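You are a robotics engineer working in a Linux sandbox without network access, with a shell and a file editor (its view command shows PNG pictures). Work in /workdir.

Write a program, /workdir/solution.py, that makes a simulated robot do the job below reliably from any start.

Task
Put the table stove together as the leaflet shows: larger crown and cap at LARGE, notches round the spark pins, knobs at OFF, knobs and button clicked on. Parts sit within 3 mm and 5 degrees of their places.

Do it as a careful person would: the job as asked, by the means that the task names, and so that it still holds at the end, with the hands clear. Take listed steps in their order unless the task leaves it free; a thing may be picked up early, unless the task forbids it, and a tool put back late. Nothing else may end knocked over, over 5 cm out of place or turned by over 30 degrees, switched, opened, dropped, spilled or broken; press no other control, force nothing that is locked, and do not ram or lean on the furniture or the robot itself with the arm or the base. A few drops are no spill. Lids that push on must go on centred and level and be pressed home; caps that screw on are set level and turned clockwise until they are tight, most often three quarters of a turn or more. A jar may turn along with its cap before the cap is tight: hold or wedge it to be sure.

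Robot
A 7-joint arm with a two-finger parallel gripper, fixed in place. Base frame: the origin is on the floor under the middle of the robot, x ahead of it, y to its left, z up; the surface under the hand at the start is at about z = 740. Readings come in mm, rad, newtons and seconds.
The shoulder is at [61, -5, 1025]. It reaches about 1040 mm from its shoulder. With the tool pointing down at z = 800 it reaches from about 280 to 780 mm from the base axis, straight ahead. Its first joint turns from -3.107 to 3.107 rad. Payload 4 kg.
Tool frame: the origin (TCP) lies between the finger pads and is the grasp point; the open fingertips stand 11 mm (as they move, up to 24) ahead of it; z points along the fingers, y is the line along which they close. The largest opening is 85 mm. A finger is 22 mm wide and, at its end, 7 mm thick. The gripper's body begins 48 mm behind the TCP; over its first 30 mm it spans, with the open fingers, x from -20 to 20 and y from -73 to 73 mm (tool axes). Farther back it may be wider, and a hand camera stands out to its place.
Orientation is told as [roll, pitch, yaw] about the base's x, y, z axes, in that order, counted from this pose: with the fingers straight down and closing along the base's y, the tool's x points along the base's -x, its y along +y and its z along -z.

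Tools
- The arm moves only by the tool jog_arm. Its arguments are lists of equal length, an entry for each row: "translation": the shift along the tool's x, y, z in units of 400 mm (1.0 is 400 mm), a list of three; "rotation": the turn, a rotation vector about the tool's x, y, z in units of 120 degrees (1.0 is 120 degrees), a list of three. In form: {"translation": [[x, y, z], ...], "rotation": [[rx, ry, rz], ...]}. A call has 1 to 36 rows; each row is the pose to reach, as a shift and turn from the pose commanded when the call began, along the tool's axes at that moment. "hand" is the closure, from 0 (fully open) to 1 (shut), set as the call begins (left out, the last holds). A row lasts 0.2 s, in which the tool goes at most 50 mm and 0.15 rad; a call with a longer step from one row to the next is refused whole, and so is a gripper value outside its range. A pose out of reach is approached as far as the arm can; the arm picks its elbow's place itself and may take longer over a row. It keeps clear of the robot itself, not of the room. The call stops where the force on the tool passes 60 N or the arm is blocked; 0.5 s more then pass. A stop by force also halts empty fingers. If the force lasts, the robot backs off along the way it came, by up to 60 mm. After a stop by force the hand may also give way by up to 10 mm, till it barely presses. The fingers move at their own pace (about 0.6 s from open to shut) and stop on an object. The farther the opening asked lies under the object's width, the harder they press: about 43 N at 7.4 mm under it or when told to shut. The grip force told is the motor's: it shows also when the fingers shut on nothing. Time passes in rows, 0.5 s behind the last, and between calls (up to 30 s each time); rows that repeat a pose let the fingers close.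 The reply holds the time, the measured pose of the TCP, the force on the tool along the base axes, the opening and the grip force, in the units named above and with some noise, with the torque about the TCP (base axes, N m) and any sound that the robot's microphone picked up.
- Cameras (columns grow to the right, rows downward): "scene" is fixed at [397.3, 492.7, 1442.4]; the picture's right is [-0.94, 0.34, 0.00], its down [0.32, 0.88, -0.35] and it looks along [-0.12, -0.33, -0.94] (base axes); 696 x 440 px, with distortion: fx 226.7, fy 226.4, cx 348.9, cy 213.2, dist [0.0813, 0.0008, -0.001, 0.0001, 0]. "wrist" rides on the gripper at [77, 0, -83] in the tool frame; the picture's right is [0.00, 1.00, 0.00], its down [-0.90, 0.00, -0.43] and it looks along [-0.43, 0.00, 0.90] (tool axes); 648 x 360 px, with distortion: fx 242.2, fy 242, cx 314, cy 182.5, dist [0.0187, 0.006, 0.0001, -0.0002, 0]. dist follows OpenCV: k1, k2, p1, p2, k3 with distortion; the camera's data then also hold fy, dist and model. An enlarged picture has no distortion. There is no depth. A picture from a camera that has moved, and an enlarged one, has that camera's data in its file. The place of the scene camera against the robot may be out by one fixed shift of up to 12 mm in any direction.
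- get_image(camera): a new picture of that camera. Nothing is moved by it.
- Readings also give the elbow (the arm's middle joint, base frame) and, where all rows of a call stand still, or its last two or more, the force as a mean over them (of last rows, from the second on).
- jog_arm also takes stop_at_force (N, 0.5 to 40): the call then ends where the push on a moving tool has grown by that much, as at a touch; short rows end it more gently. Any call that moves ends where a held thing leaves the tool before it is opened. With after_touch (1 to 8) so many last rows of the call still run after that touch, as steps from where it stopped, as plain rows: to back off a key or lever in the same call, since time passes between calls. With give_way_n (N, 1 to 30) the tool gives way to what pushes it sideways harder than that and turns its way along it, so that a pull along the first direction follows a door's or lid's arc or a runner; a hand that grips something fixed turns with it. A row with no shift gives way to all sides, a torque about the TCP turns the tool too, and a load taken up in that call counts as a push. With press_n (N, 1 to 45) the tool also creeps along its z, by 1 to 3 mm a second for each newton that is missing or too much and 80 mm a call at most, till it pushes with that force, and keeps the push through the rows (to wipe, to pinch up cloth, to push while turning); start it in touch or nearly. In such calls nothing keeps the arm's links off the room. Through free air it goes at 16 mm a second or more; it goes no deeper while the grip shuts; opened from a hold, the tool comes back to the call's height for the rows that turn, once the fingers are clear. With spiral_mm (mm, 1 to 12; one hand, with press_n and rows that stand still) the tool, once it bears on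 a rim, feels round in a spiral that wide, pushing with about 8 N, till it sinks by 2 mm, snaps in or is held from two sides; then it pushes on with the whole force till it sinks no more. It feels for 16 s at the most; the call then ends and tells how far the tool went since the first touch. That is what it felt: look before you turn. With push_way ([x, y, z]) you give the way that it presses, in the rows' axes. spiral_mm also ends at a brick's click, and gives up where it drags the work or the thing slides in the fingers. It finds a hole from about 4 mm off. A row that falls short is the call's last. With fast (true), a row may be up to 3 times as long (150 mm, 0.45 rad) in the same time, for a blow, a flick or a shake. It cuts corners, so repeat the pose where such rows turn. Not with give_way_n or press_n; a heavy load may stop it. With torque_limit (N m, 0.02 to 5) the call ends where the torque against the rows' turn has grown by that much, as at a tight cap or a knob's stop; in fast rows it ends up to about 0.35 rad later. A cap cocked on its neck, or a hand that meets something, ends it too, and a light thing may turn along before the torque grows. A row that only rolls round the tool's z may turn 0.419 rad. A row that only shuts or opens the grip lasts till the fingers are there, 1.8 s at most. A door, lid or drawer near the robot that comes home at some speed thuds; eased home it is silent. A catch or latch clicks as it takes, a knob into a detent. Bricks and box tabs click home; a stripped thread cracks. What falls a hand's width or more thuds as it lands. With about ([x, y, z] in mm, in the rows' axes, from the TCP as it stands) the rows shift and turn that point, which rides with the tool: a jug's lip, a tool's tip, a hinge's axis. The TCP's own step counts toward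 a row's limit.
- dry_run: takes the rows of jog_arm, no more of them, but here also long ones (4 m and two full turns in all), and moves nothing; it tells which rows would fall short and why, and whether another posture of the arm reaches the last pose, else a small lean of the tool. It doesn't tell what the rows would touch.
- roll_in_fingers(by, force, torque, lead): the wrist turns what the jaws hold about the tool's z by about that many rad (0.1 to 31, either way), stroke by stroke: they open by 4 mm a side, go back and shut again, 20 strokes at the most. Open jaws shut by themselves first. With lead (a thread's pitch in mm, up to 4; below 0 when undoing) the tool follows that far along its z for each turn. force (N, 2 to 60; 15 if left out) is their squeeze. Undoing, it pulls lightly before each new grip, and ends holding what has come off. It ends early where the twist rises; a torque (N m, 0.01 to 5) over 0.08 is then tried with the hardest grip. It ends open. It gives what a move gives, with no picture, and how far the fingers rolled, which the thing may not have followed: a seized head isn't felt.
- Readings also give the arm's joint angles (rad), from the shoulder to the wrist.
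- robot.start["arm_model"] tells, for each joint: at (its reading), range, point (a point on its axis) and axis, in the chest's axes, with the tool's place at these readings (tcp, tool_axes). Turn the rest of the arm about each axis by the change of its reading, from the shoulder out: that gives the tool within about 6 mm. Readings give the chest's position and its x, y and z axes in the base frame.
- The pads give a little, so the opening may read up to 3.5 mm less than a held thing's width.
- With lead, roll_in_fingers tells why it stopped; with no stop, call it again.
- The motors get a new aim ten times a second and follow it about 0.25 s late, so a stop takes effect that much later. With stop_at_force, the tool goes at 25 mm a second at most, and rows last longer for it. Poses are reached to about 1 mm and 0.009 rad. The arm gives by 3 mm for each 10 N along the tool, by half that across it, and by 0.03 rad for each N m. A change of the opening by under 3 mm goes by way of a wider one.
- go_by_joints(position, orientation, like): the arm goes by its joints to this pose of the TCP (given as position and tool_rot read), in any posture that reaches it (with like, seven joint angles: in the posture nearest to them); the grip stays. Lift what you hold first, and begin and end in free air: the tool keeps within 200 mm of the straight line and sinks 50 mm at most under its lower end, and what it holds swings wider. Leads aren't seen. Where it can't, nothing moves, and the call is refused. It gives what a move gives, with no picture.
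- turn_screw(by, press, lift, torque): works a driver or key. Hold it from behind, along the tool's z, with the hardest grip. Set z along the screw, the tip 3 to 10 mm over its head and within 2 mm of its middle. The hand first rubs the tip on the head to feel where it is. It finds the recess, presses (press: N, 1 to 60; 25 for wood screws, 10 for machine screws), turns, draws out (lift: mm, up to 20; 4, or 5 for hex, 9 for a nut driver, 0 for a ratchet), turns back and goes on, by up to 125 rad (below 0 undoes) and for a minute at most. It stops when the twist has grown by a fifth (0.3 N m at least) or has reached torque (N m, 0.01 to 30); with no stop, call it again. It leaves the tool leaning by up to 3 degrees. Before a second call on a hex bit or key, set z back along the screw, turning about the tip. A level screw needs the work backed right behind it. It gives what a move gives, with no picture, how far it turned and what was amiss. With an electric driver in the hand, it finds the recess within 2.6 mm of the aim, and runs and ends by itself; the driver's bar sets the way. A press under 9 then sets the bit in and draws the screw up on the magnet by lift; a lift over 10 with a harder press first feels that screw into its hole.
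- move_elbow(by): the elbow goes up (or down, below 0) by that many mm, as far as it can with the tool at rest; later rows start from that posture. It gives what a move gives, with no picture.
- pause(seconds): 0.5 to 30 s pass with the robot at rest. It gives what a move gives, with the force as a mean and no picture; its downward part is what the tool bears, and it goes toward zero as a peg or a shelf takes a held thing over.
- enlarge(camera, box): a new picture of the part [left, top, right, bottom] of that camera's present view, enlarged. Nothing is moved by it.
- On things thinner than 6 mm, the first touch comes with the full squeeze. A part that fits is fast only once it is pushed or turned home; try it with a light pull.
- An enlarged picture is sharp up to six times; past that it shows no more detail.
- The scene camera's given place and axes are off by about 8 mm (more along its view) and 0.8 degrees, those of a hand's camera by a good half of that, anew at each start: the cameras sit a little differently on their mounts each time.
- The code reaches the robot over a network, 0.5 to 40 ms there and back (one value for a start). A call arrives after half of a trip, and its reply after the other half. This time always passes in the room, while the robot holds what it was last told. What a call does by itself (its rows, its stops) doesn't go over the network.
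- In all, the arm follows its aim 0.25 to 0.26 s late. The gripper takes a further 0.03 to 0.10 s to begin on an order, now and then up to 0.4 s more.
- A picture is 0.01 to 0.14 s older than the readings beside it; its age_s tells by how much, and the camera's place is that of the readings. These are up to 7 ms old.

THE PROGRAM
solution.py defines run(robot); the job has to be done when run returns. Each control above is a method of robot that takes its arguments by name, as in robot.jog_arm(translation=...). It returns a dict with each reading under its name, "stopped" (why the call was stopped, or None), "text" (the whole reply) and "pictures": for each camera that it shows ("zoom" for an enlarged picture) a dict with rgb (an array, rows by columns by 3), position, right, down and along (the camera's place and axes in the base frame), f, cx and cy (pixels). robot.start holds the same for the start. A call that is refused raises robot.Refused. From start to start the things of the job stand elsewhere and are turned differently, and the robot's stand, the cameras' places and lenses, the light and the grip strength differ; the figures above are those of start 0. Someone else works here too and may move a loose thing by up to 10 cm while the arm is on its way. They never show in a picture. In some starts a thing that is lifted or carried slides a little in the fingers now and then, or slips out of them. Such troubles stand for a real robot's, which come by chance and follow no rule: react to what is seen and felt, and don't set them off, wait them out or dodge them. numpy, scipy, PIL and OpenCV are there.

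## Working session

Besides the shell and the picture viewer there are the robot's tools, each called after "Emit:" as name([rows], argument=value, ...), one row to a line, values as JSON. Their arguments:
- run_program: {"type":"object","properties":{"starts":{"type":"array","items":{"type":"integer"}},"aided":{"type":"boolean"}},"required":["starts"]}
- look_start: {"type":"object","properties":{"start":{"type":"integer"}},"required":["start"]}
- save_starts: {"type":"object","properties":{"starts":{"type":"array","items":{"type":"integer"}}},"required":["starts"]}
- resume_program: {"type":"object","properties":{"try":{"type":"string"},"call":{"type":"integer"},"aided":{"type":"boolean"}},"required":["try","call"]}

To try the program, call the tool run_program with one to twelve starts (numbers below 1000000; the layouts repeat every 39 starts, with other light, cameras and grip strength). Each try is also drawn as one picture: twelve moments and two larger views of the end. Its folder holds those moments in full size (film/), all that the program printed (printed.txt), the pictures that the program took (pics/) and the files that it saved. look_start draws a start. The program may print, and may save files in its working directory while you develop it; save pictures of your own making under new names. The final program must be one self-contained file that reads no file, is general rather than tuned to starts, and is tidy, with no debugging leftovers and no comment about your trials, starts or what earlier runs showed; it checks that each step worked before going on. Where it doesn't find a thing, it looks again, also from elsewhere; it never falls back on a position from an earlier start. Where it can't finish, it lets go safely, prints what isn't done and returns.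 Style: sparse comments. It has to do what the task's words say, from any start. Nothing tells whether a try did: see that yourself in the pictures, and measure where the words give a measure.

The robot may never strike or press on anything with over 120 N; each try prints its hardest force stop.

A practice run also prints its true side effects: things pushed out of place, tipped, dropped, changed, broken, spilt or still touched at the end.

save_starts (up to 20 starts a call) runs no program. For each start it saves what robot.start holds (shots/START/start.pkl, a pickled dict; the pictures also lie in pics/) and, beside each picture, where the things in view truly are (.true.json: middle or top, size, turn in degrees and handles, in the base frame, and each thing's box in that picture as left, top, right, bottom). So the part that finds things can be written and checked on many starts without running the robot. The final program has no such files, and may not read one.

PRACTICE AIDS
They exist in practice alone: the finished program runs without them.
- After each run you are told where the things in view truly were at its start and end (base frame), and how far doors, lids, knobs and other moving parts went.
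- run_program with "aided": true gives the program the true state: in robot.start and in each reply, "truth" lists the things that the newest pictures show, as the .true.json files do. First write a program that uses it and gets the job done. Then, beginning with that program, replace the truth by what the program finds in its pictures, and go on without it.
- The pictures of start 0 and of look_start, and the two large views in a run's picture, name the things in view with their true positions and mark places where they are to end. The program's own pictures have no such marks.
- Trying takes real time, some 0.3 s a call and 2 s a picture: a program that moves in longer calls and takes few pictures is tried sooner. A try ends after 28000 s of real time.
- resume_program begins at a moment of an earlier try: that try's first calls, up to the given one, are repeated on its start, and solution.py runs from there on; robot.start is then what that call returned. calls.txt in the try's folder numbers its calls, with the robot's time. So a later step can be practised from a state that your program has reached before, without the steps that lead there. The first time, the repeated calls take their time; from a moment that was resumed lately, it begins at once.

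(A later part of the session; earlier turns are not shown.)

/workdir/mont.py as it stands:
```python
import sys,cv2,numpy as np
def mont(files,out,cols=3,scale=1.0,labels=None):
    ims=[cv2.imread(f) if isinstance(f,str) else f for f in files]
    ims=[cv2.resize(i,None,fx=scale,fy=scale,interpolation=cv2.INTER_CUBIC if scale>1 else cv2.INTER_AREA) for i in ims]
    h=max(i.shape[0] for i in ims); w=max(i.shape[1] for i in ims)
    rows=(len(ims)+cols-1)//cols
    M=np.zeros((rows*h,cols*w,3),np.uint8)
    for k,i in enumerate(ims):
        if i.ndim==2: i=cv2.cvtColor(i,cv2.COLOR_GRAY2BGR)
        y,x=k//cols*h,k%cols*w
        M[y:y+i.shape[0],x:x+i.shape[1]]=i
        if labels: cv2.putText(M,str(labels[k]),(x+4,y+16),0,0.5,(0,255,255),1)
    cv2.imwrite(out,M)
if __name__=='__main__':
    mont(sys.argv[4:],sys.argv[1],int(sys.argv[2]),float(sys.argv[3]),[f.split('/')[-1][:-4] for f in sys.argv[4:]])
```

```bash
cd /workdir; cat > tab2.py <<'E'
import json,pickle,collections,sys
import numpy as np, cv2
from mont import mont
D=collections.defaultdict(list)
ims=[]
for s in range(39):
    th={}
    for c in ('scene','wrist'):
        for t in json.load(open(f'shots/{s}/pics/000_{c}.true.json'))['things']:
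            th[(t['name'],tuple(t['centre']))]=t
    st=[t for t in th.values() if t['name']=='table stove'][0]
    a=np.radians(st['yaw']); Rm=np.array([[np.cos(a),np.sin(a)],[-np.sin(a),np.cos(a)]])
    im=np.full((230,330,3),255,np.uint8)
    def px(p): 
        q=Rm@(np.array(p[:2])-st['centre'][:2]); return (int(165+q[0]/4.2),int(130-q[1]/4.2))
    cv2.circle(im,px([60,0]),int(734/4.2),(200,200,200)); cv2.circle(im,px([60,0]),int(220/4.2),(200,200,200))
    for t in th.values():
        if 'size' not in t: continue
        c=np.array(t['centre'][:2])
        D[t['name']].append((np.hypot(*(c-[60,0])),*(Rm@(c-st['centre'][:2])),t['centre'][2],t['tilt'],s))
        col={'spark button':(0,0,255),'knob bezel':(255,0,0),'pointer knob':(0,150,0)}.get(t['name'],(200,0,200) if 'crown' in t['name'] else (0,0,0))
        if t['size'][0]>150:
            b=np.radians(t['yaw']); u=np.array([np.cos(b),np.sin(b)])*t['size'][0]/2; v=np.array([-np.sin(b),np.cos(b)])*t['size'][1]/2
            cv2.polylines(im,[np.array([px(c+u*i+v*j) for i,j in((1,1),(1,-1),(-1,-1),(-1,1))])],True,(0,160,200) if 'tray' in t['name'] else col)
        else: cv2.circle(im,px(c),int(t['size'][0]/8.4+.5),col)
    cv2.putText(im,str(s),(3,225),0,0.6,(0,0,0))
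    ims.append(im)
mont(ims,'v/m1.png',6)
np.set_printoptions(precision=0,suppress=True)
for k,v in D.items():
    v=np.array(v); print(k,v.min(0)[:5],v.max(0)[:5], 'far',v[np.argsort(-v[:,0])[:3]][:,[0,5]].tolist().__repr__()[:0], v[np.argsort(-v[:,0])[:3],5], 'near',v[np.argsort(v[:,0])[:3],5],'tilted',v[v[:,4]>0,5])
E
python3 tab2.py
```

```text
table stove [326.   0.   0. 780.   0.] [553.   0.   0. 780.   0.] far  [27.  9. 24.] near [ 8. 25. 37.] tilted []
drip pan [ 423. -487. -154.  751.    0.] [741. 487. -52. 751.   0.] far  [22. 36. 24.] near [10. 21. 13.] tilted []
large notched crown [ 547. -352.   89.  750.    0.] [ 841. -245.  298.  754.    6.] far  [22. 26.  6.] near [25. 37. 30.] tilted [10. 11.]
large flame cap [ 471. -353.  -14.  750.    0.] [ 692. -278.  126.  750.    0.] far  [36. 22. 24.] near [25. 11.  3.] tilted []
square pan support [ 566. -530.   26.  766.    0.] [856. 538. 166. 767.   1.] far  [24. 22. 36.] near [ 4. 21. 10.] tilted [ 1.  3.  3.  6.  9.  9. 10. 13. 13. 15. 18. 19. 22. 24. 25. 28. 29. 31.
 32. 34. 37. 37.]
knob bezel [ 336. -296. -102.  753.    0.] [620. 296.  -6. 753.   0.] far  [22. 36. 32.] near [10.  4. 21.] tilted []
small notched crown [568. 242.  81. 750.   0.] [786. 339. 245. 754.   8.] far  [ 6. 26. 20.] near [30.  2.  7.] tilted [11. 16.]
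small flame cap [433. 267. -13. 750.   0.] [673. 358. 135. 750.   0.] far  [26.  6. 31.] near [ 4. 21.  8.] tilted []
pointer knob [ 211. -372. -230.  752.    0.] [673. 350. -29. 756.   0.] far  [22. 24. 10.] near [37. 38. 12.] tilted []
spark button [ 326.  316. -230.  747.    0.] [583. 459.  -4. 751.   0.] far  [11. 26. 31.] near [35.  1. 21.] tilted []
small burner tray [443. 388. -30. 745.   0.] [629. 401.  33. 745.   0.] far  [20.  9. 27.] near [10. 21.  8.] tilted []
stove leaflet [665. -51. 264. 873.   0.] [798.  89. 357. 873.   0.] far  [35. 33. 16.] near [30. 23. 25.] tilted []
large burner tray [ 519. -401.   -8.  745.    0.] [ 669. -390.   19.  745.    0.] far  [26. 29. 19.] near [11.  3. 19.] tilted []
```

View /workdir/v/m1.png

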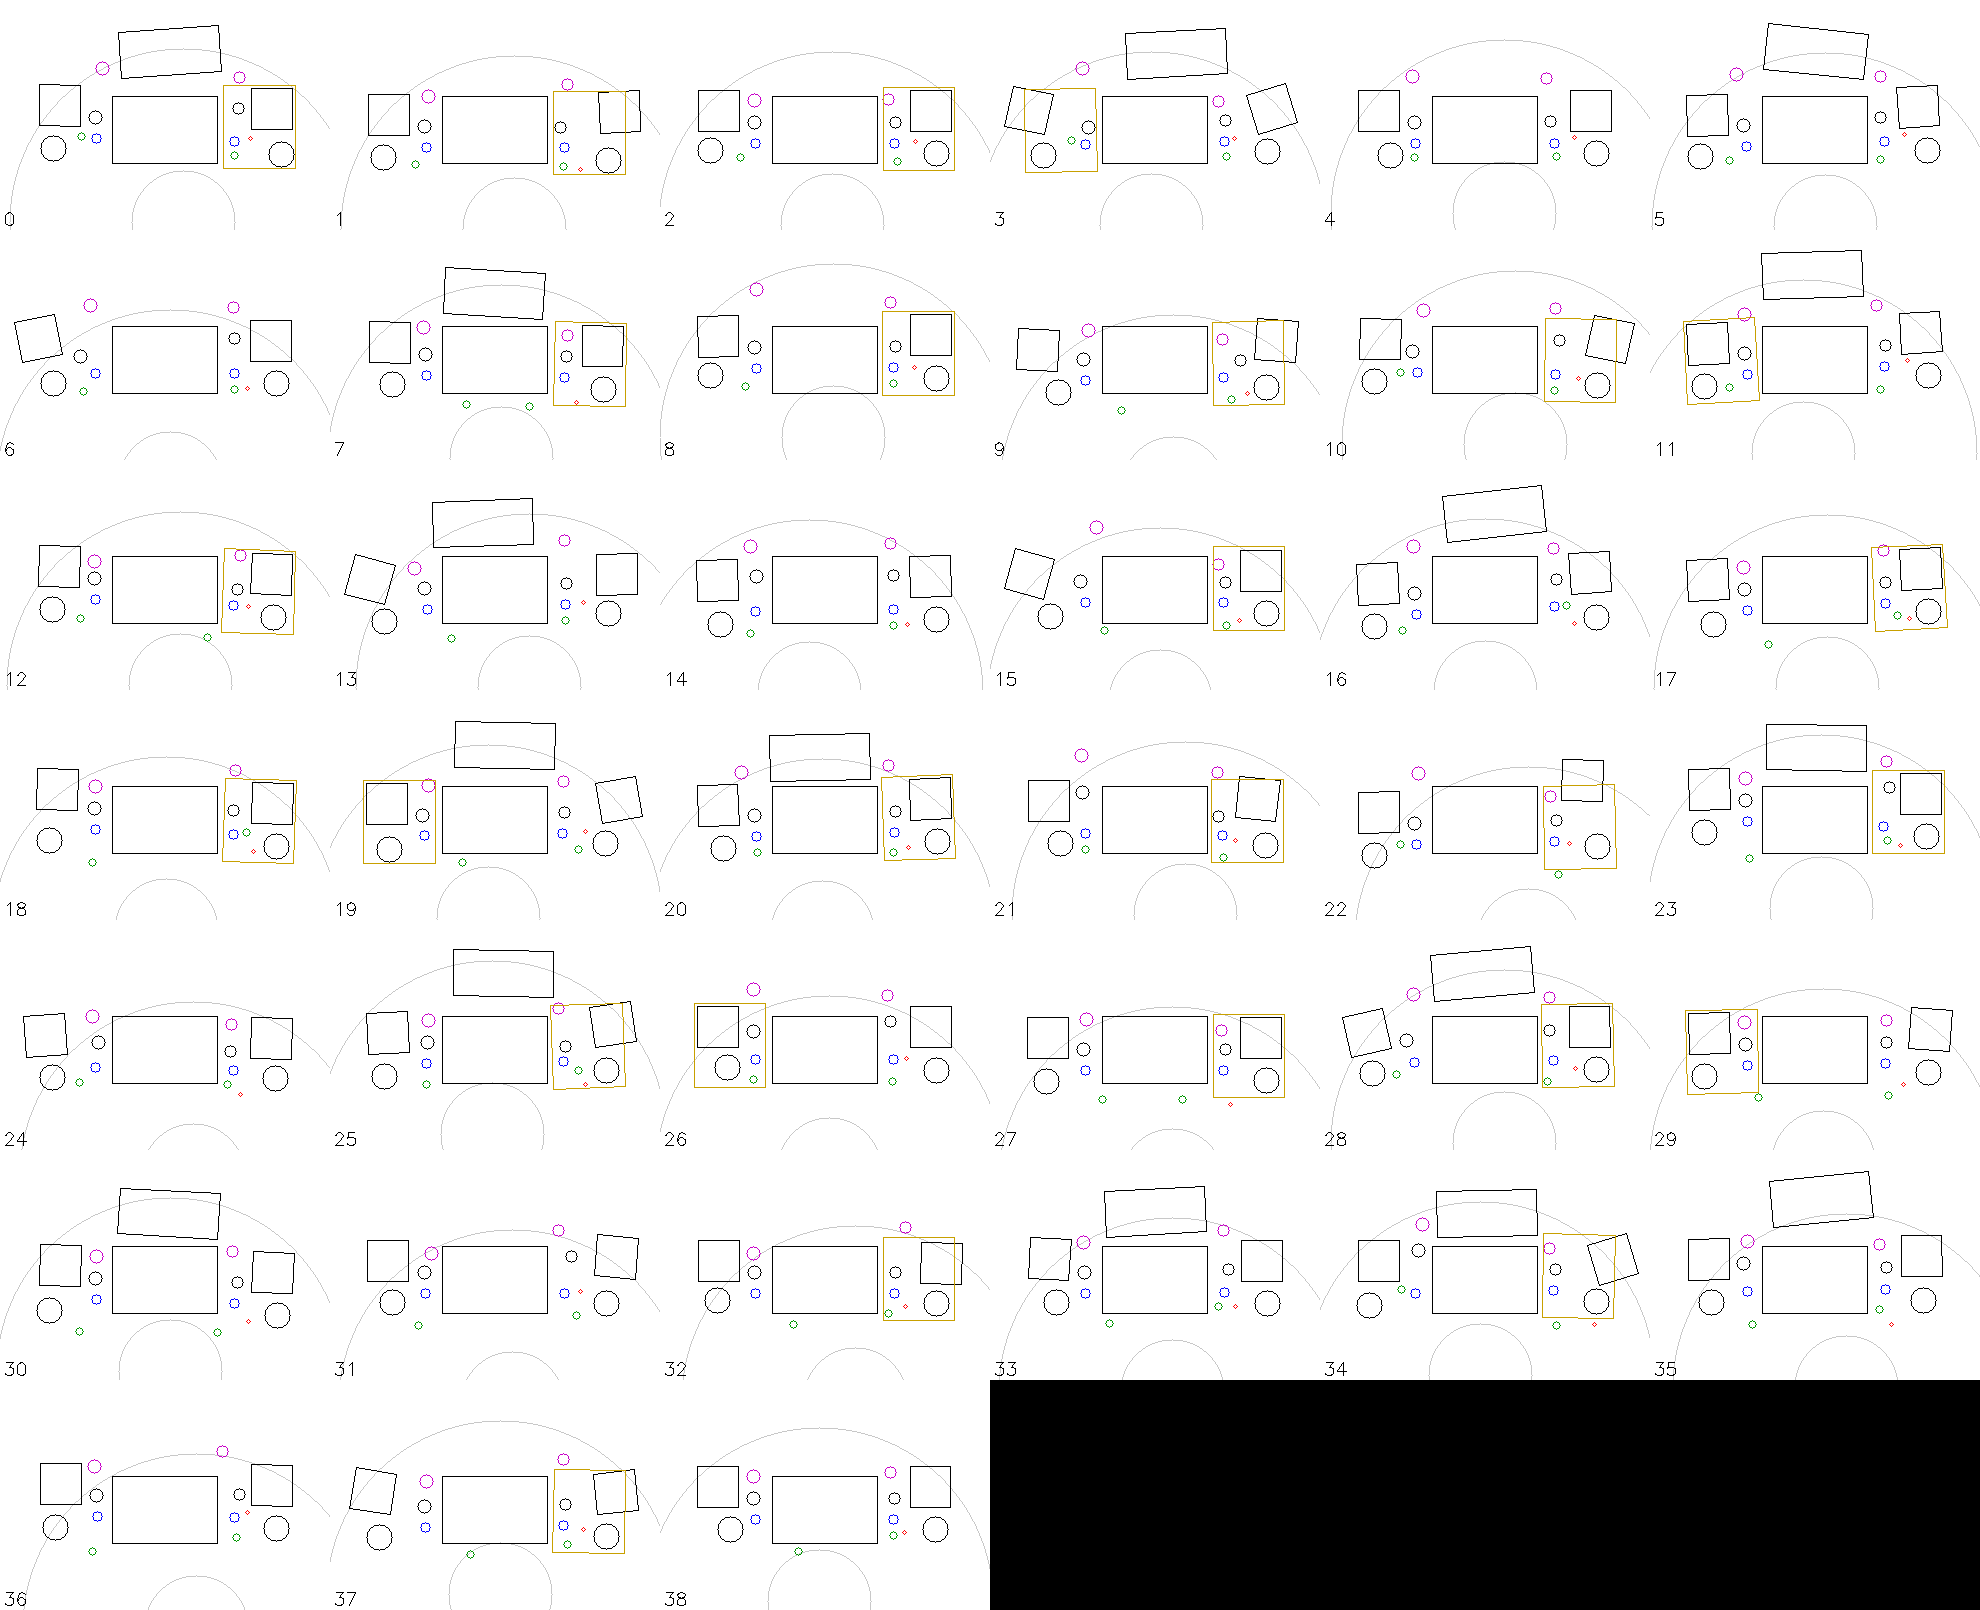

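```bash
cd /workdir; cat > base.py <<'E'
import math
import numpy as np
import cv2
from scipy.spatial.transform import Rotation as Rot

R0 = np.diag([-1.0, 1.0, -1.0])
CAM = np.array([77.0, 0, -83])
ALONG = np.array([-0.43, 0, 0.9028])

def rot_of(rpy):
    return Rot.from_euler('xyz', rpy).as_matrix() @ R0

def down(yaw, pitch=0.0):
    return rot_of([0, pitch, yaw])

def wrap(a):
    return (a + math.pi) % (2 * math.pi) - math.pi

class Arm:
    def __init__(s, robot):
        s.r = robot
        s.take(robot.start)
    def take(s, r):
        s.last = r
        s.p = np.array(r['position'], float)
        s.R = rot_of(r['tool_rot'])
        s.q = np.array(r['joint angles'])
        if r['stopped'] or 'out of reach' in r['text']: print('!!', r['stopped'], [l for l in r['text'].split('\n') if 'reach' in l])
        return r
    def rows(s, poses, **kw):
        T = [(s.R.T @ (p - s.p) / 400).tolist() for p, R in poses]
        W = [(Rot.from_matrix(s.R.T @ R).as_rotvec() / math.radians(120)).tolist() for p, R in poses]
        return s.take(s.r.jog_arm(translation=T, rotation=W, **kw))
    def line(s, p, R=None, step=45, hold=0, **kw):
        p = np.array(p, float); R = s.R if R is None else R
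        w = Rot.from_matrix(s.R.T @ R).as_rotvec()
        n = max(1, math.ceil(np.linalg.norm(p - s.p) / step), math.ceil(np.linalg.norm(w) / 0.14))
        poses = [(s.p + (p - s.p) * k / n, s.R @ Rot.from_rotvec(w * k / n).as_matrix()) for k in range(1, n + 1)]
        return s.rows(poses + poses[-1:] * hold, **kw)
    def swing(s, p, yaw, pitch=0.0):
        p = np.array(p, float)
        az = lambda p: math.atan2(p[1], p[0] - 60)
        ro, pi0, y0 = Rot.from_matrix(s.R @ R0).as_euler('xyz')
        a0, a1 = az(s.p), az(p)
        w0 = wrap(y0 - a0 - math.pi); w1 = wrap(yaw - a1 - math.pi)
        if abs(w0 - s.q[6]) > math.pi: w0 += math.copysign(2 * math.pi, s.q[6])
        r0, r1 = math.hypot(s.p[0] - 60, s.p[1]), math.hypot(p[0] - 60, p[1])
        n = max(1, math.ceil(math.hypot(math.hypot((a1 - a0) * max(r0, r1), r1 - r0), p[2] - s.p[2]) / 42), math.ceil(math.hypot(w1 + a1 - w0 - a0, pitch - pi0) / 0.13))
        poses = []
        for k in range(1, n + 1):
            t = k / n; a = a0 + (a1 - a0) * t; r = r0 + (r1 - r0) * t
            poses.append((np.array([60 + r * math.cos(a), r * math.sin(a), s.p[2] + (p[2] - s.p[2]) * t]), rot_of([ro * (1 - t), pi0 + (pitch - pi0) * t, a + math.pi + w0 + (w1 - w0) * t])))
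        for i in range(0, n, 9): s.rows(poses[i:i + 9])

def peek(a, P, dist, yaw, pitch, zoom, up=0.0, safe=930):
    R = down(yaw, pitch)
    ray = R @ (ALONG + up * np.array([0.9028, 0, 0.43])); ray /= np.linalg.norm(ray)
    p = np.array(P) - dist * ray - R @ CAM
    z = max(p[2], safe)
    if a.p[2] < safe - 3: a.line([a.p[0], a.p[1], safe])
    a.swing([p[0], p[1], z], yaw, pitch)
    r = a.line(p, R, hold=1)
    d = a.R.T @ (np.array(P) - a.p) - CAM
    z = d @ ALONG
    u, v = 314 + 242 * d[1] / z, 182 + 242 * (d @ np.array([-0.9028, 0, -0.43])) / z
    w, h = 324 / zoom, 180 / zoom
    u = np.clip(u, w, 648 - w); v = np.clip(v, h, 360 - h)
    print(P, p.round(), r['position'], r['joint angles'])
    return a.r.enlarge(camera='wrist', box=[int(u - w), int(v - h), int(u + w), int(v + h)])
E
cat base.py > solution.py; cat >> solution.py <<'E'

def run(robot):
    a = Arm(robot)
    a.swing([450,80,1000], math.pi)
    print(a.last['text'])
    for tgt in ([400,150,900],[500,0,880]):
        for k in range(4):
            a.line(tgt, down(math.pi), hold=k%2); print((a.p-tgt).round(1), Rot.from_matrix(a.R@down(math.pi).T).as_rotvec().round(4))
        a.take(robot.pause(seconds=1)); print((a.p-tgt).round(1), Rot.from_matrix(a.R@down(math.pi).T).as_rotvec().round(4))
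    for P in ([483,189,830],[487,-21,830],[335,187,830],[337,82,825]):
        peek(a,P,190,math.pi,0.44,3.5)
        peek(a,P,210,-1.57,-0.75,5)
    for P in ([539,-224,750],[403,-208,750],[344,-210,755],[414,-276,750],[352,-405,750],[540,-364,765],[673,-226,750]):
        big = P[1]<-300
        peek(a,P,290 if big else 200,1.57,0.44 if P[0]<600 else 0.1,1.3 if big else 3.5)
        if P[0]<600: peek(a,P,330 if big else 260,-1.57 if big else 0.7,-0.65,2.5 if big else 5.5)
    peek(a,[698,349,750],260,1.3,-0.75,5.5)
    peek(a,[493,377,750],260,1.9,-0.65,5.5)
E
```

```text
(no output)
```

Emit:
run_program(starts=[0])

```text
start 0: the program ran to its end; ended at 165 s after 128 calls; force stops 0; side effects: none; picture: runs/007_start0/film.png
truly, at the start (base frame, mm): table stove middle [445.0, 84.0, 780.0], turned -89.0 degrees; drip pan middle [361.0, 550.0, 751.0], turned -90.0 degrees; large notched crown middle [698.0, 349.0, 750.0], turned -27.0 degrees; large flame cap middle [493.0, 377.0, 750.0], turned -90.0 degrees; square pan support middle [541.0, 527.0, 767.0], turned -90.0 degrees; knob bezel middle [405.0, 370.0, 753.0], turned -90.0 degrees; drip pan middle [352.0, -405.0, 751.0], turned 39.0 degrees; small notched crown middle [673.0, -226.0, 750.0], turned 169.0 degrees; small flame cap middle [539.0, -224.0, 750.0], turned -122.0 degrees; square pan support middle [540.0, -364.0, 767.0], turned -89.0 degrees; knob bezel middle [403.0, -208.0, 753.0], turned -89.0 degrees; pointer knob middle [410.0, 433.0, 756.0], turned -148.0 degrees; pointer knob middle [344.0, -210.0, 756.0], turned 75.0 degrees; spark button middle [414.0, -276.0, 751.0], turned 110.0 degrees; small burner tray middle [464.0, -313.0, 745.0], turned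 -89.0 degrees; stove leaflet middle [774.0, 68.0, 873.0], turned -85.0 degrees
truly, at the end (base frame, mm): table stove middle [445.0, 84.0, 780.0], turned -89.0 degrees; drip pan middle [361.0, 550.0, 751.0], turned -90.0 degrees; large notched crown middle [698.0, 349.0, 750.0], turned -27.0 degrees; large flame cap middle [493.0, 377.0, 750.0], turned -90.0 degrees; square pan support middle [541.0, 527.0, 767.0], turned -90.0 degrees; knob bezel middle [405.0, 370.0, 753.0], turned -90.0 degrees; drip pan middle [352.0, -405.0, 751.0], turned 39.0 degrees; small notched crown middle [673.0, -226.0, 750.0], turned 169.0 degrees; small flame cap middle [539.0, -224.0, 750.0], turned -122.0 degrees; square pan support middle [540.0, -364.0, 767.0], turned -89.0 degrees; knob bezel middle [403.0, -208.0, 753.0], turned -89.0 degrees; pointer knob middle [410.0, 433.0, 756.0], turned -148.0 degrees; pointer knob middle [344.0, -210.0, 756.0], turned 75.0 degrees; spark button middle [414.0, -276.0, 751.0], turned 110.0 degrees; large burner tray middle [465.0, 475.0, 745.0], turned -90.0 degrees; stove leaflet middle [774.0, 68.0, 873.0], turned -85.0 degrees
 0.192]
[487, -21, 830] [487.  61. 899.] [488.6, 61.6, 898.6] [0.471, 0.733, -0.15, 1.595, 0.709, 1.386, 0.623]
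[335, 187, 830] [302. 187. 912.] [300.3, 187.5, 911.5] [0.771, 0.084, -0.293, 2.428, 0.833, 0.569, -1.758]
[335, 187, 830] [335. 269. 899.] [334.6, 269.5, 898.4] [0.813, 0.857, -0.442, 1.412, 0.562, 1.698, 0.18]
!! None ['out of reach, approached as far as the arm can: row 7 (row 7: joint 4 at its end (1 is at the shoulder); short by 4.0 mm and 0.035 rad)']
!! None ['out of reach, approached as far as the arm can: row 1 (row 1: joint 4 at its end (1 is at the shoulder); short by 21.0 mm and 0.035 rad)']
[337, 82, 825] [304.  82. 907.] [304.9, 86.6, 928.8] [-0.335, -0.227, -0.733, 2.532, 0.012, 0.391, -0.393]
[337, 82, 825] [337. 164. 894.] [339.1, 162.9, 892.9] [0.538, 0.773, -0.627, 1.742, 0.684, 1.578, 0.096]
[539, -224, 750] [ 539. -191.  842.] [539.9, -190.1, 840.8] [0.052, 0.698, 0.276, 1.7, 0.387, 0.733, -1.703]
[539, -224, 750] [ 448. -301.  850.] [448.1, -303.9, 850.5] [-1.061, 0.745, -0.016, 1.684, -0.768, 1.007, -0.871]
[403, -208, 750] [ 403. -175.  842.] [404.2, -172.7, 842.4] [0.059, 0.485, 0.241, 2.157, 0.658, 0.543, -1.995]
[403, -208, 750] [ 312. -285.  850.] [308.7, -286.7, 849.1] [-1.215, 0.644, 0.157, 1.944, -0.78, 1.065, -0.52]
[344, -210, 755] [ 344. -177.  847.] [344.5, -173.1, 848.0] [-0.007, 0.386, 0.182, 2.335, 0.84, 0.499, -2.161]
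[344, -210, 755] [ 253. -287.  855.] [252.3, -288.3, 856.5] [-1.281, 0.623, 0.244, 1.963, -0.723, 1.141, -0.429]
[414, -276, 750] [ 414. -243.  842.] [413.7, -245.5, 840.5] [-0.054, 0.534, 0.354, 2.086, 0.557, 0.457, -1.716]
[414, -276, 750] [ 323. -353.  850.] [323.0, -355.4, 850.0] [-1.227, 0.744, 0.152, 1.688, -0.724, 1.182, -0.639]
[352, -405, 750] [ 352. -372.  932.] [351.9, -371.7, 931.3] [-0.394, 0.354, 0.391, 1.967, 0.349, 0.564, -1.091]
[352, -405, 750] [ 352. -223.  882.] [353.4, -224.3, 879.7] [-0.539, 0.471, -0.538, 2.295, 1.272, 0.948, 0.56]
[540, -364, 765] [ 540. -331.  947.] [539.8, -330.8, 948.0] [-0.293, 0.606, 0.171, 1.442, 0.375, 0.948, -1.342]
[540, -364, 765] [ 540. -182.  897.] [539.6, -183.2, 896.4] [-0.295, 0.705, -0.48, 1.682, 1.065, 1.199, 0.855]
[673, -226, 750] [ 673. -225.  848.] [671.2, -224.2, 849.2] [-0.339, 0.97, -0.072, 0.946, 0.159, 1.206, -1.33]
[698, 349, 750] [664. 225. 837.] [665.1, 225.2, 838.9] [-0.251, 0.974, -0.525, 1.457, -0.525, 0.607, -1.44]
[493, 377, 750] [532. 264. 850.] [531.8, 263.4, 849.4] [-0.147, 0.909, -0.548, 1.48, -0.286, 0.923, -1.283]
```

```bash
cd /workdir; head -28 runs/007_start0/printed.txt; python3 -c "
from mont import mont
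import cv2,glob
F=sorted(glob.glob('runs/007_start0/pics/*zoom.png'))
R=lambda f:cv2.rotate(cv2.imread(f),cv2.ROTATE_180)
L=[f[-12:-9] for f in F]
mont([R(f) for f in F[:8]],'v/m1.png',2,1.0,L)
mont([R(f) for f in F[8:]],'v/m2.png',3,1.0,L[8:])
"
```

```text
time_s: 6.5
position: [449.3, 80.5, 997.8]
tool_rot: [0.002, 0.005, 3.138]
contact_force: [-1.1, 1.1, -0.1]
ft_torque: [-0.02, 0.01, -0.01]
opening: 85.5
grip_force: 0.1
joint angles: [0.223, 0.257, 0.026, 1.721, -0.003, 1.159, -0.201]
elbow: [169.4, 15.8, 1431.7]
joints allow a turn about the tool's z of: [4.014, -4.363]
chest position: [0.0, -0.1, 1024.7]
chest axes: [[1.0, 0.0, 0.0], [0.0, 1.0, 0.0], [0.0, 0.0, 1.0]]
[-0.4 -1.   2.2] [-0.004  -0.      0.0036]
[ 1.2  0.3 -0.3] [ 0.007  -0.002  -0.0056]
[-0.4 -0.1 -0.4] [-0.002  -0.      0.0036]
[-0.6  0.  -0.2] [-0.002  -0.      0.0036]
[-0.6  0.  -0.3] [-0.002  -0.      0.0036]
[ 0.  -2.  -0.8] [ 0.      0.007  -0.0016]
[0.  1.1 0.3] [ 0.006  -0.003  -0.0036]
[ 0.1  0.9 -1.4] [-0.002   0.     -0.0036]
[-0.4 -0.2  1. ] [-0.002  -0.      0.0046]
[-0.5 -0.2  0.8] [-0.002  -0.      0.0046]
[483, 189, 830] [450. 189. 912.] [451.1, 190.7, 914.9] [0.916, 0.276, 0.353, 2.152, 0.393, 0.387, -0.935]
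[483, 189, 830] [483. 271. 899.] [482.9, 271.0, 899.6] [0.785, 1.012, -0.164, 0.981, 0.586, 1.787, 0.592]
[487, -21, 830] [454. -21. 912.] [453.6, -21.4, 910.8] [-0.11, 0.169, -0.031, 2.313, -0.117, 0.227, 0.192]
[487, -21, 830] [487.  61. 899.] [488.6, 61.6, 898.6] [0.471, 0.733, -0.15, 1.595, 0.709, 1.386, 0.623]
[335, 187, 830] [302. 187. 912.] [300.3, 187.5, 911.5] [0.771, 0.084, -0.293, 2.428, 0.833, 0.569, -1.758]
[335, 187, 830] [335. 269. 899.] [334.6, 269.5, 898.4] [0.813, 0.857, -0.442, 1.412, 0.562, 1.698, 0.18]
```

View /workdir/v/m1.png

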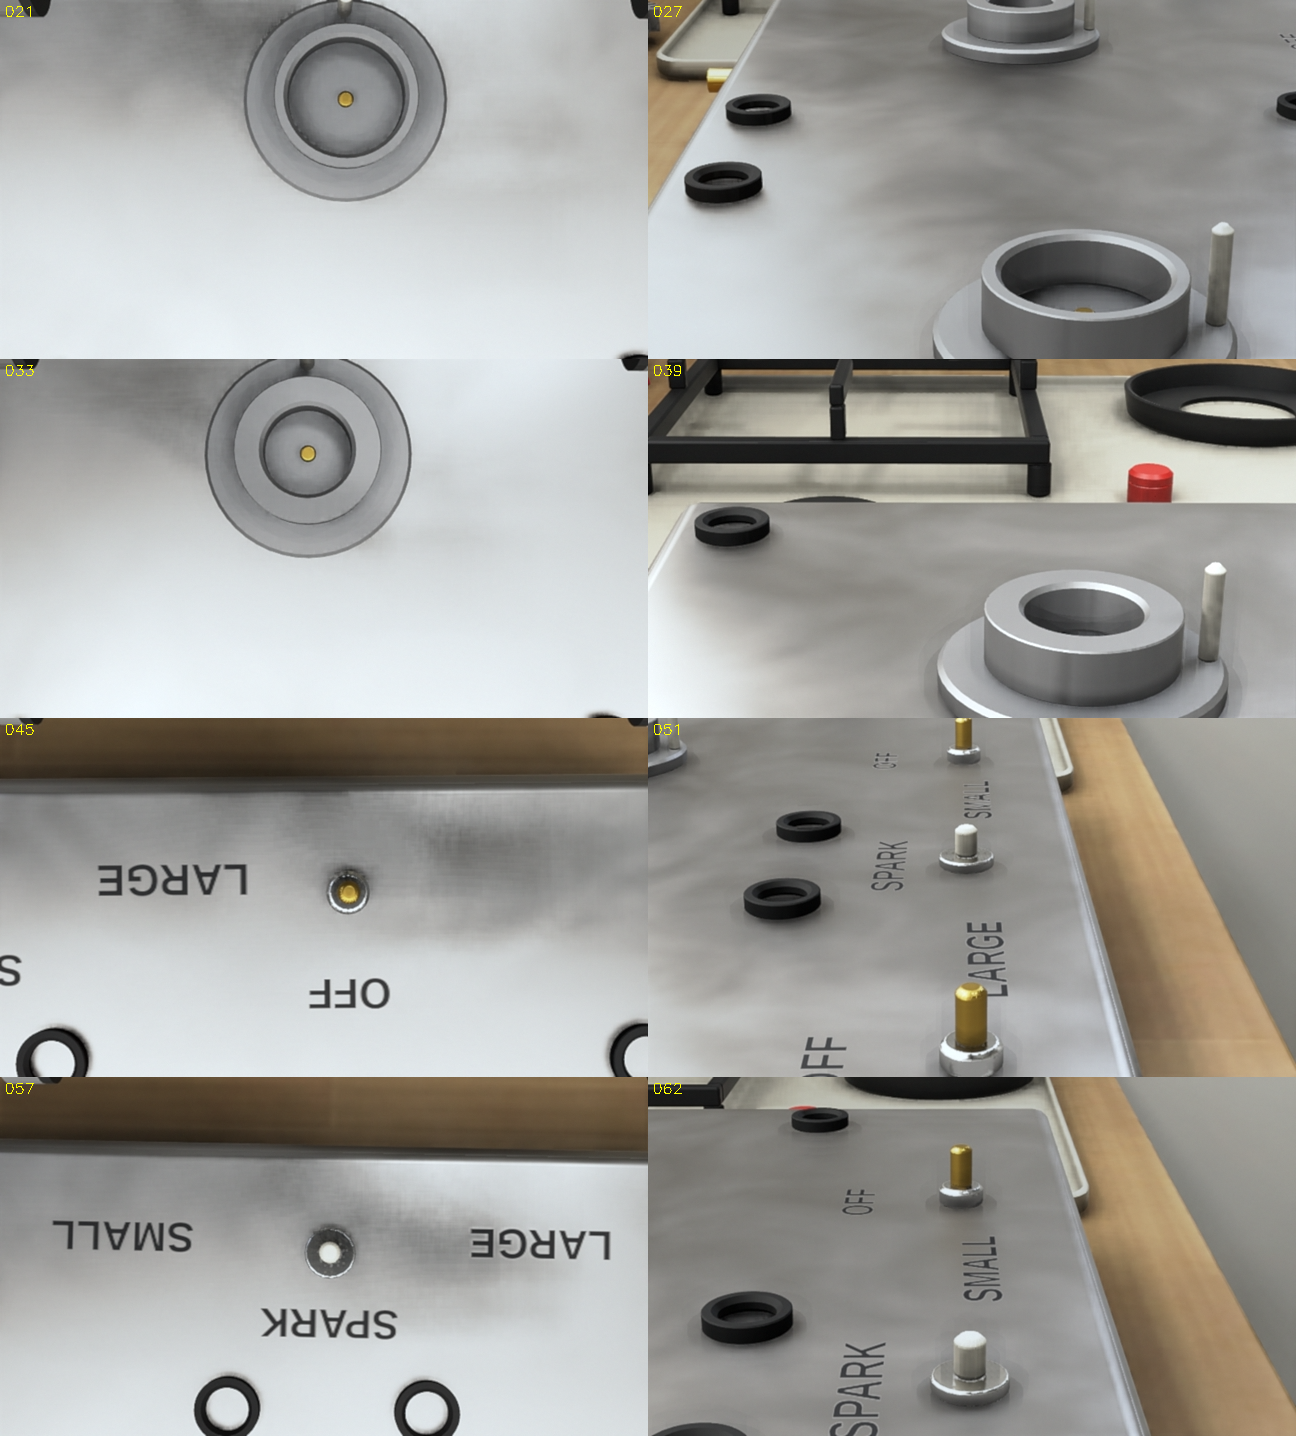

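View /workdir/v/m2.png

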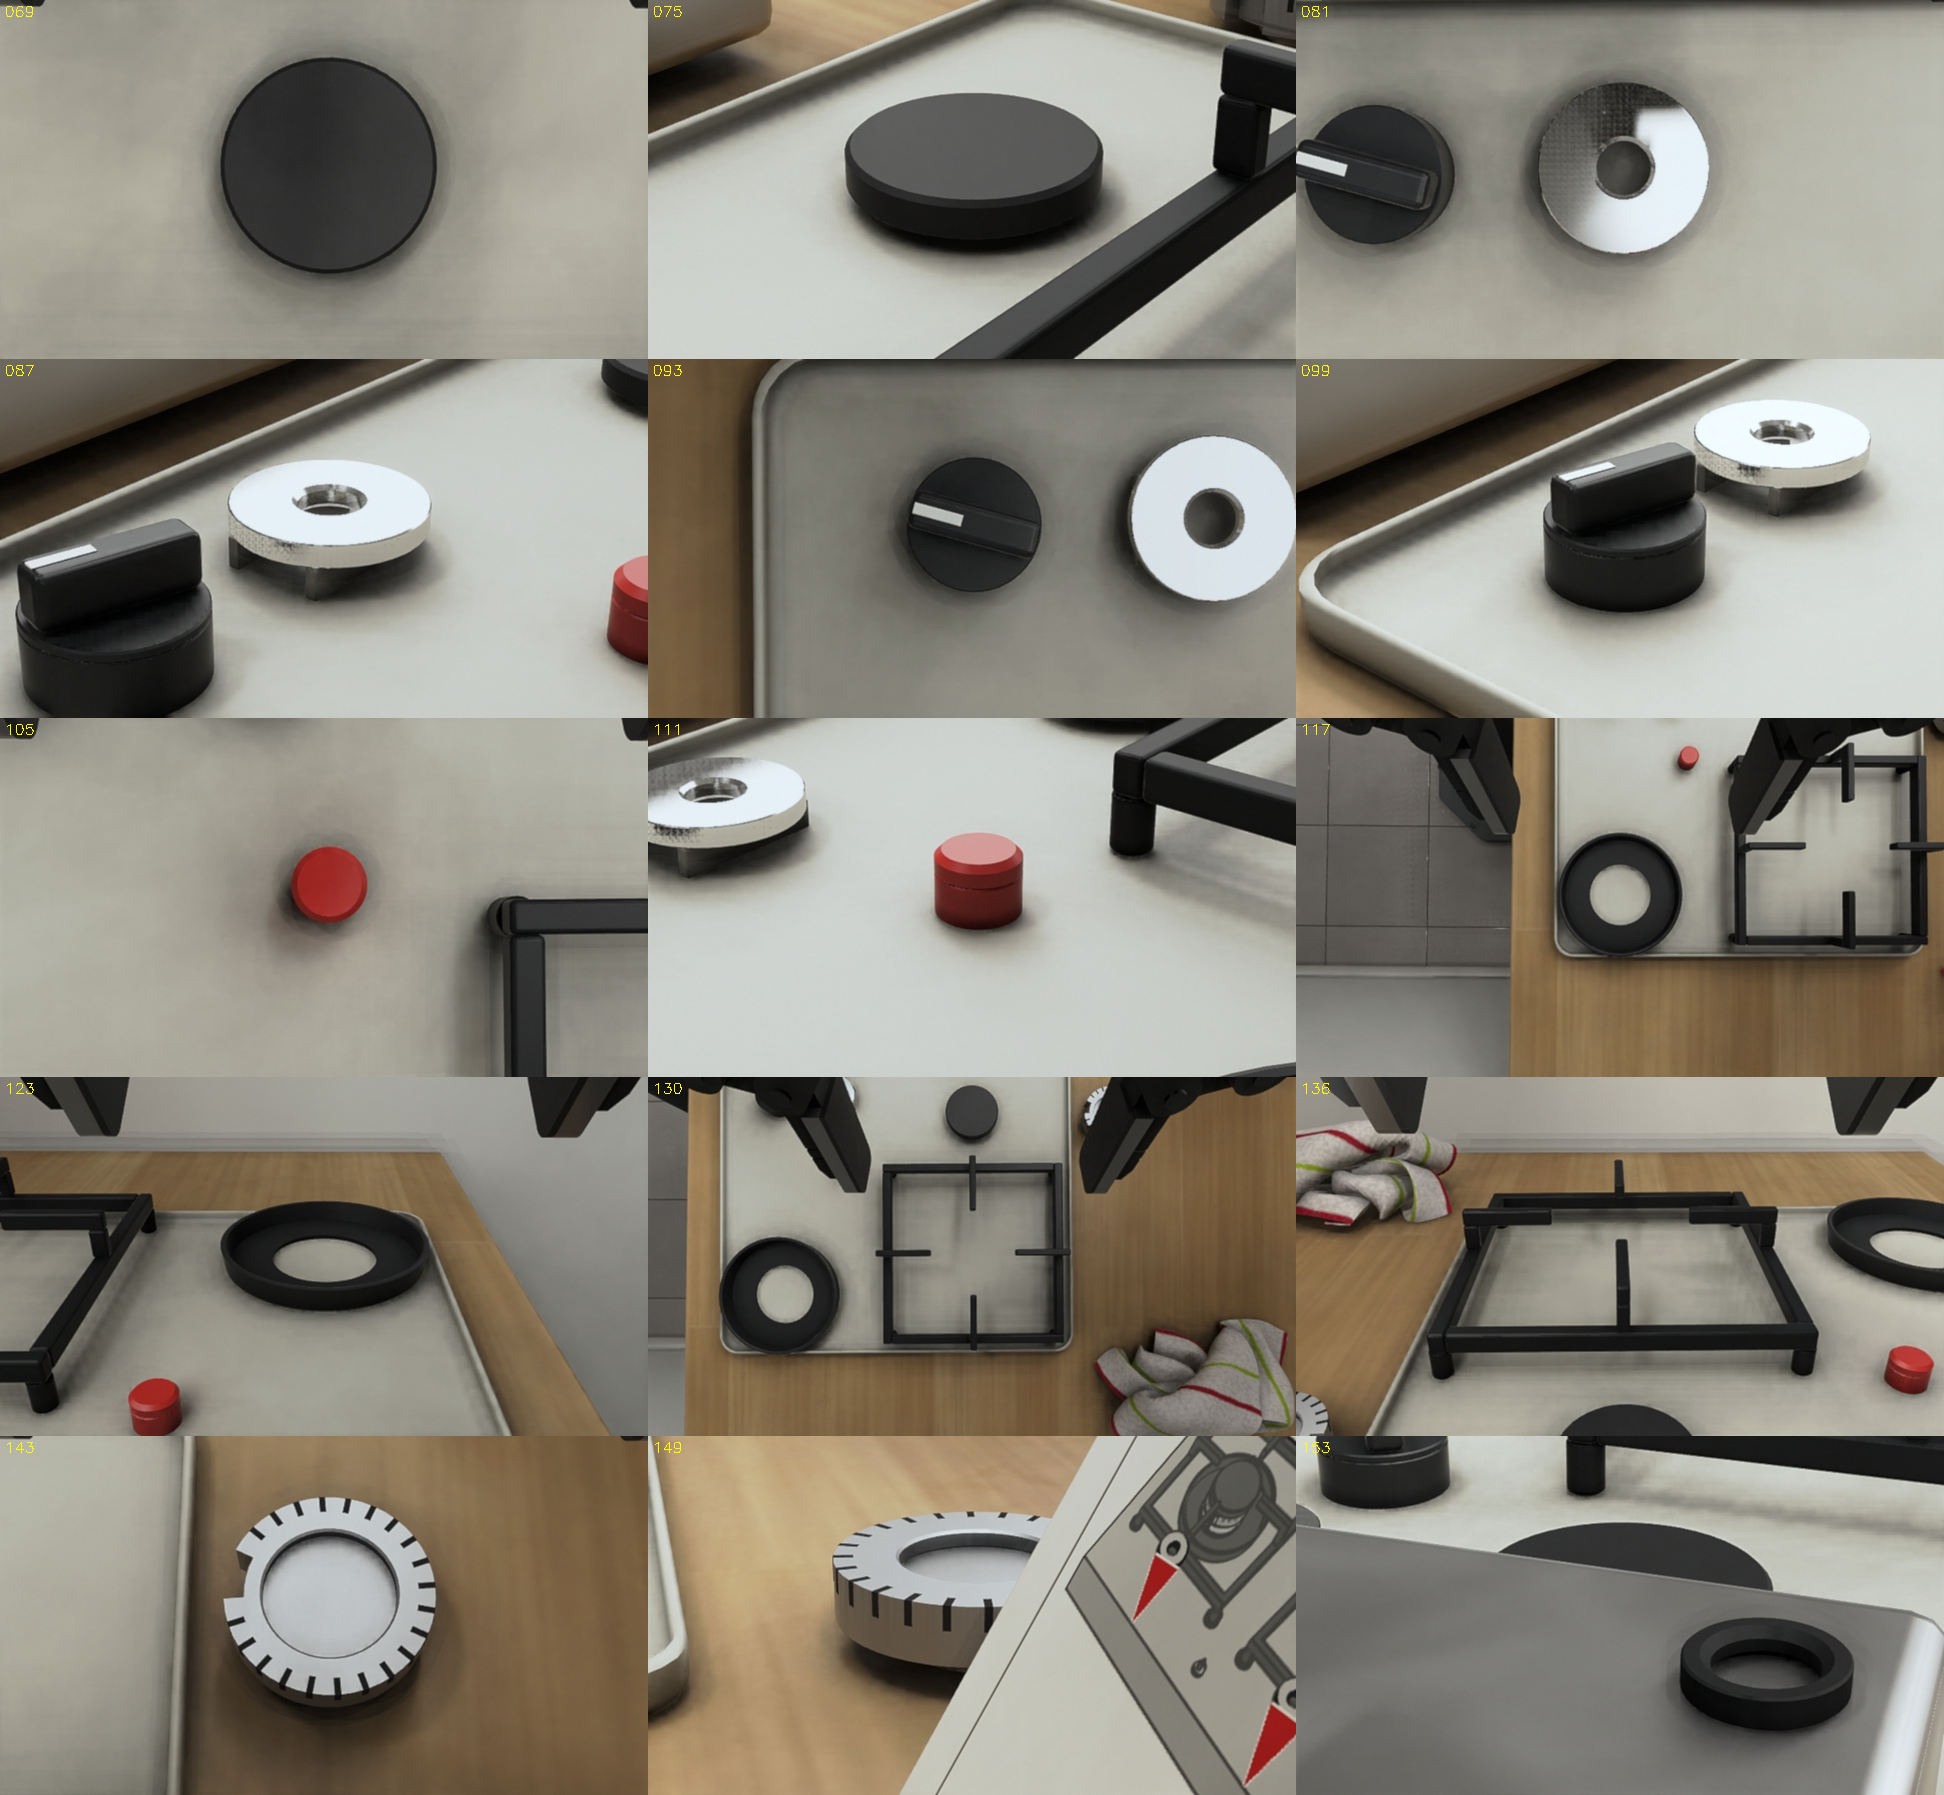

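```bash
cd /workdir; cat runs/007_start0/pics/069_zoom.json; echo; cat base.py > solution.py; cat >> solution.py <<'E'

import pickle
def run(robot):
    a = Arm(robot)
    st = [t for t in robot.start['truth'] if t['name']=='table stove'][0]
    c = np.array(st['centre'],float); ang = math.radians(st['yaw'])
    S = lambda x,y,z: np.array([c[0]+x*math.cos(ang)-y*math.sin(ang), c[1]+x*math.sin(ang)+y*math.cos(ang), z])
    out=[]
    def view(cam, look_yaw, pitch, tag, zoom=None):
        R = down(look_yaw, pitch)
        p = cam - R@CAM
        a.swing(p, look_yaw, pitch); a.line(p,R,hold=1)
        r = robot.get_image(camera='wrist')
        out.append((tag,a.last,r))
        for z in zoom or []: out.append((tag+'z',a.last,robot.enlarge(camera='wrist',box=z)))
    az = lambda p: math.atan2(p[1],p[0]-60)
    f = ang+math.pi/2
    a.line([a.p[0],a.p[1],1080])
    p=np.array([60+560*math.cos(.35),560*math.sin(.35),1160]); view(p,.35+math.pi,0.0,'first')
    view(S(0,110,1080), f+math.pi, 0.1,'cal',[[160,40,490,223]])
    view(S(-110,0,1080), f-math.pi/2, 0.1,'cal',[[160,40,490,223]])
    view(S(110,0,1080), f+math.pi/2, 0.1,'cal',[[160,40,490,223]])
    view(S(150,60,1040), f+math.pi*.75, -0.3,'cal',[[160,40,490,223]])
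    view(S(-40,30,1100), f-math.pi*.75, 0.4,'cal',[[160,40,490,223]])
    for sx in (-1,1):
        for y in (-90,120):
            p=S(sx*370,y,1130); r=math.hypot(p[0]-60,p[1]); A=az(p); r=min(r+40,690)
            p[:2]=[60+r*math.cos(A),r*math.sin(A)]
            view(p, A+math.pi, 0.35,'tray')
    view(S(0,-60,1120), f+math.pi, 0.1,'front')
    pickle.dump((st,out),open('views.pkl','wb'))
E
```

```text
{"position": [539.4, -224.3, 948.4], "right": [-1.0, 0.0025, 0.0024], "down": [0.0025, 1.0, 0.0075], "along": [-0.0023, 0.0075, -1.0], "f": 844.8, "cx": 322.1, "cy": 186.6, "age_s": 0.048}
```

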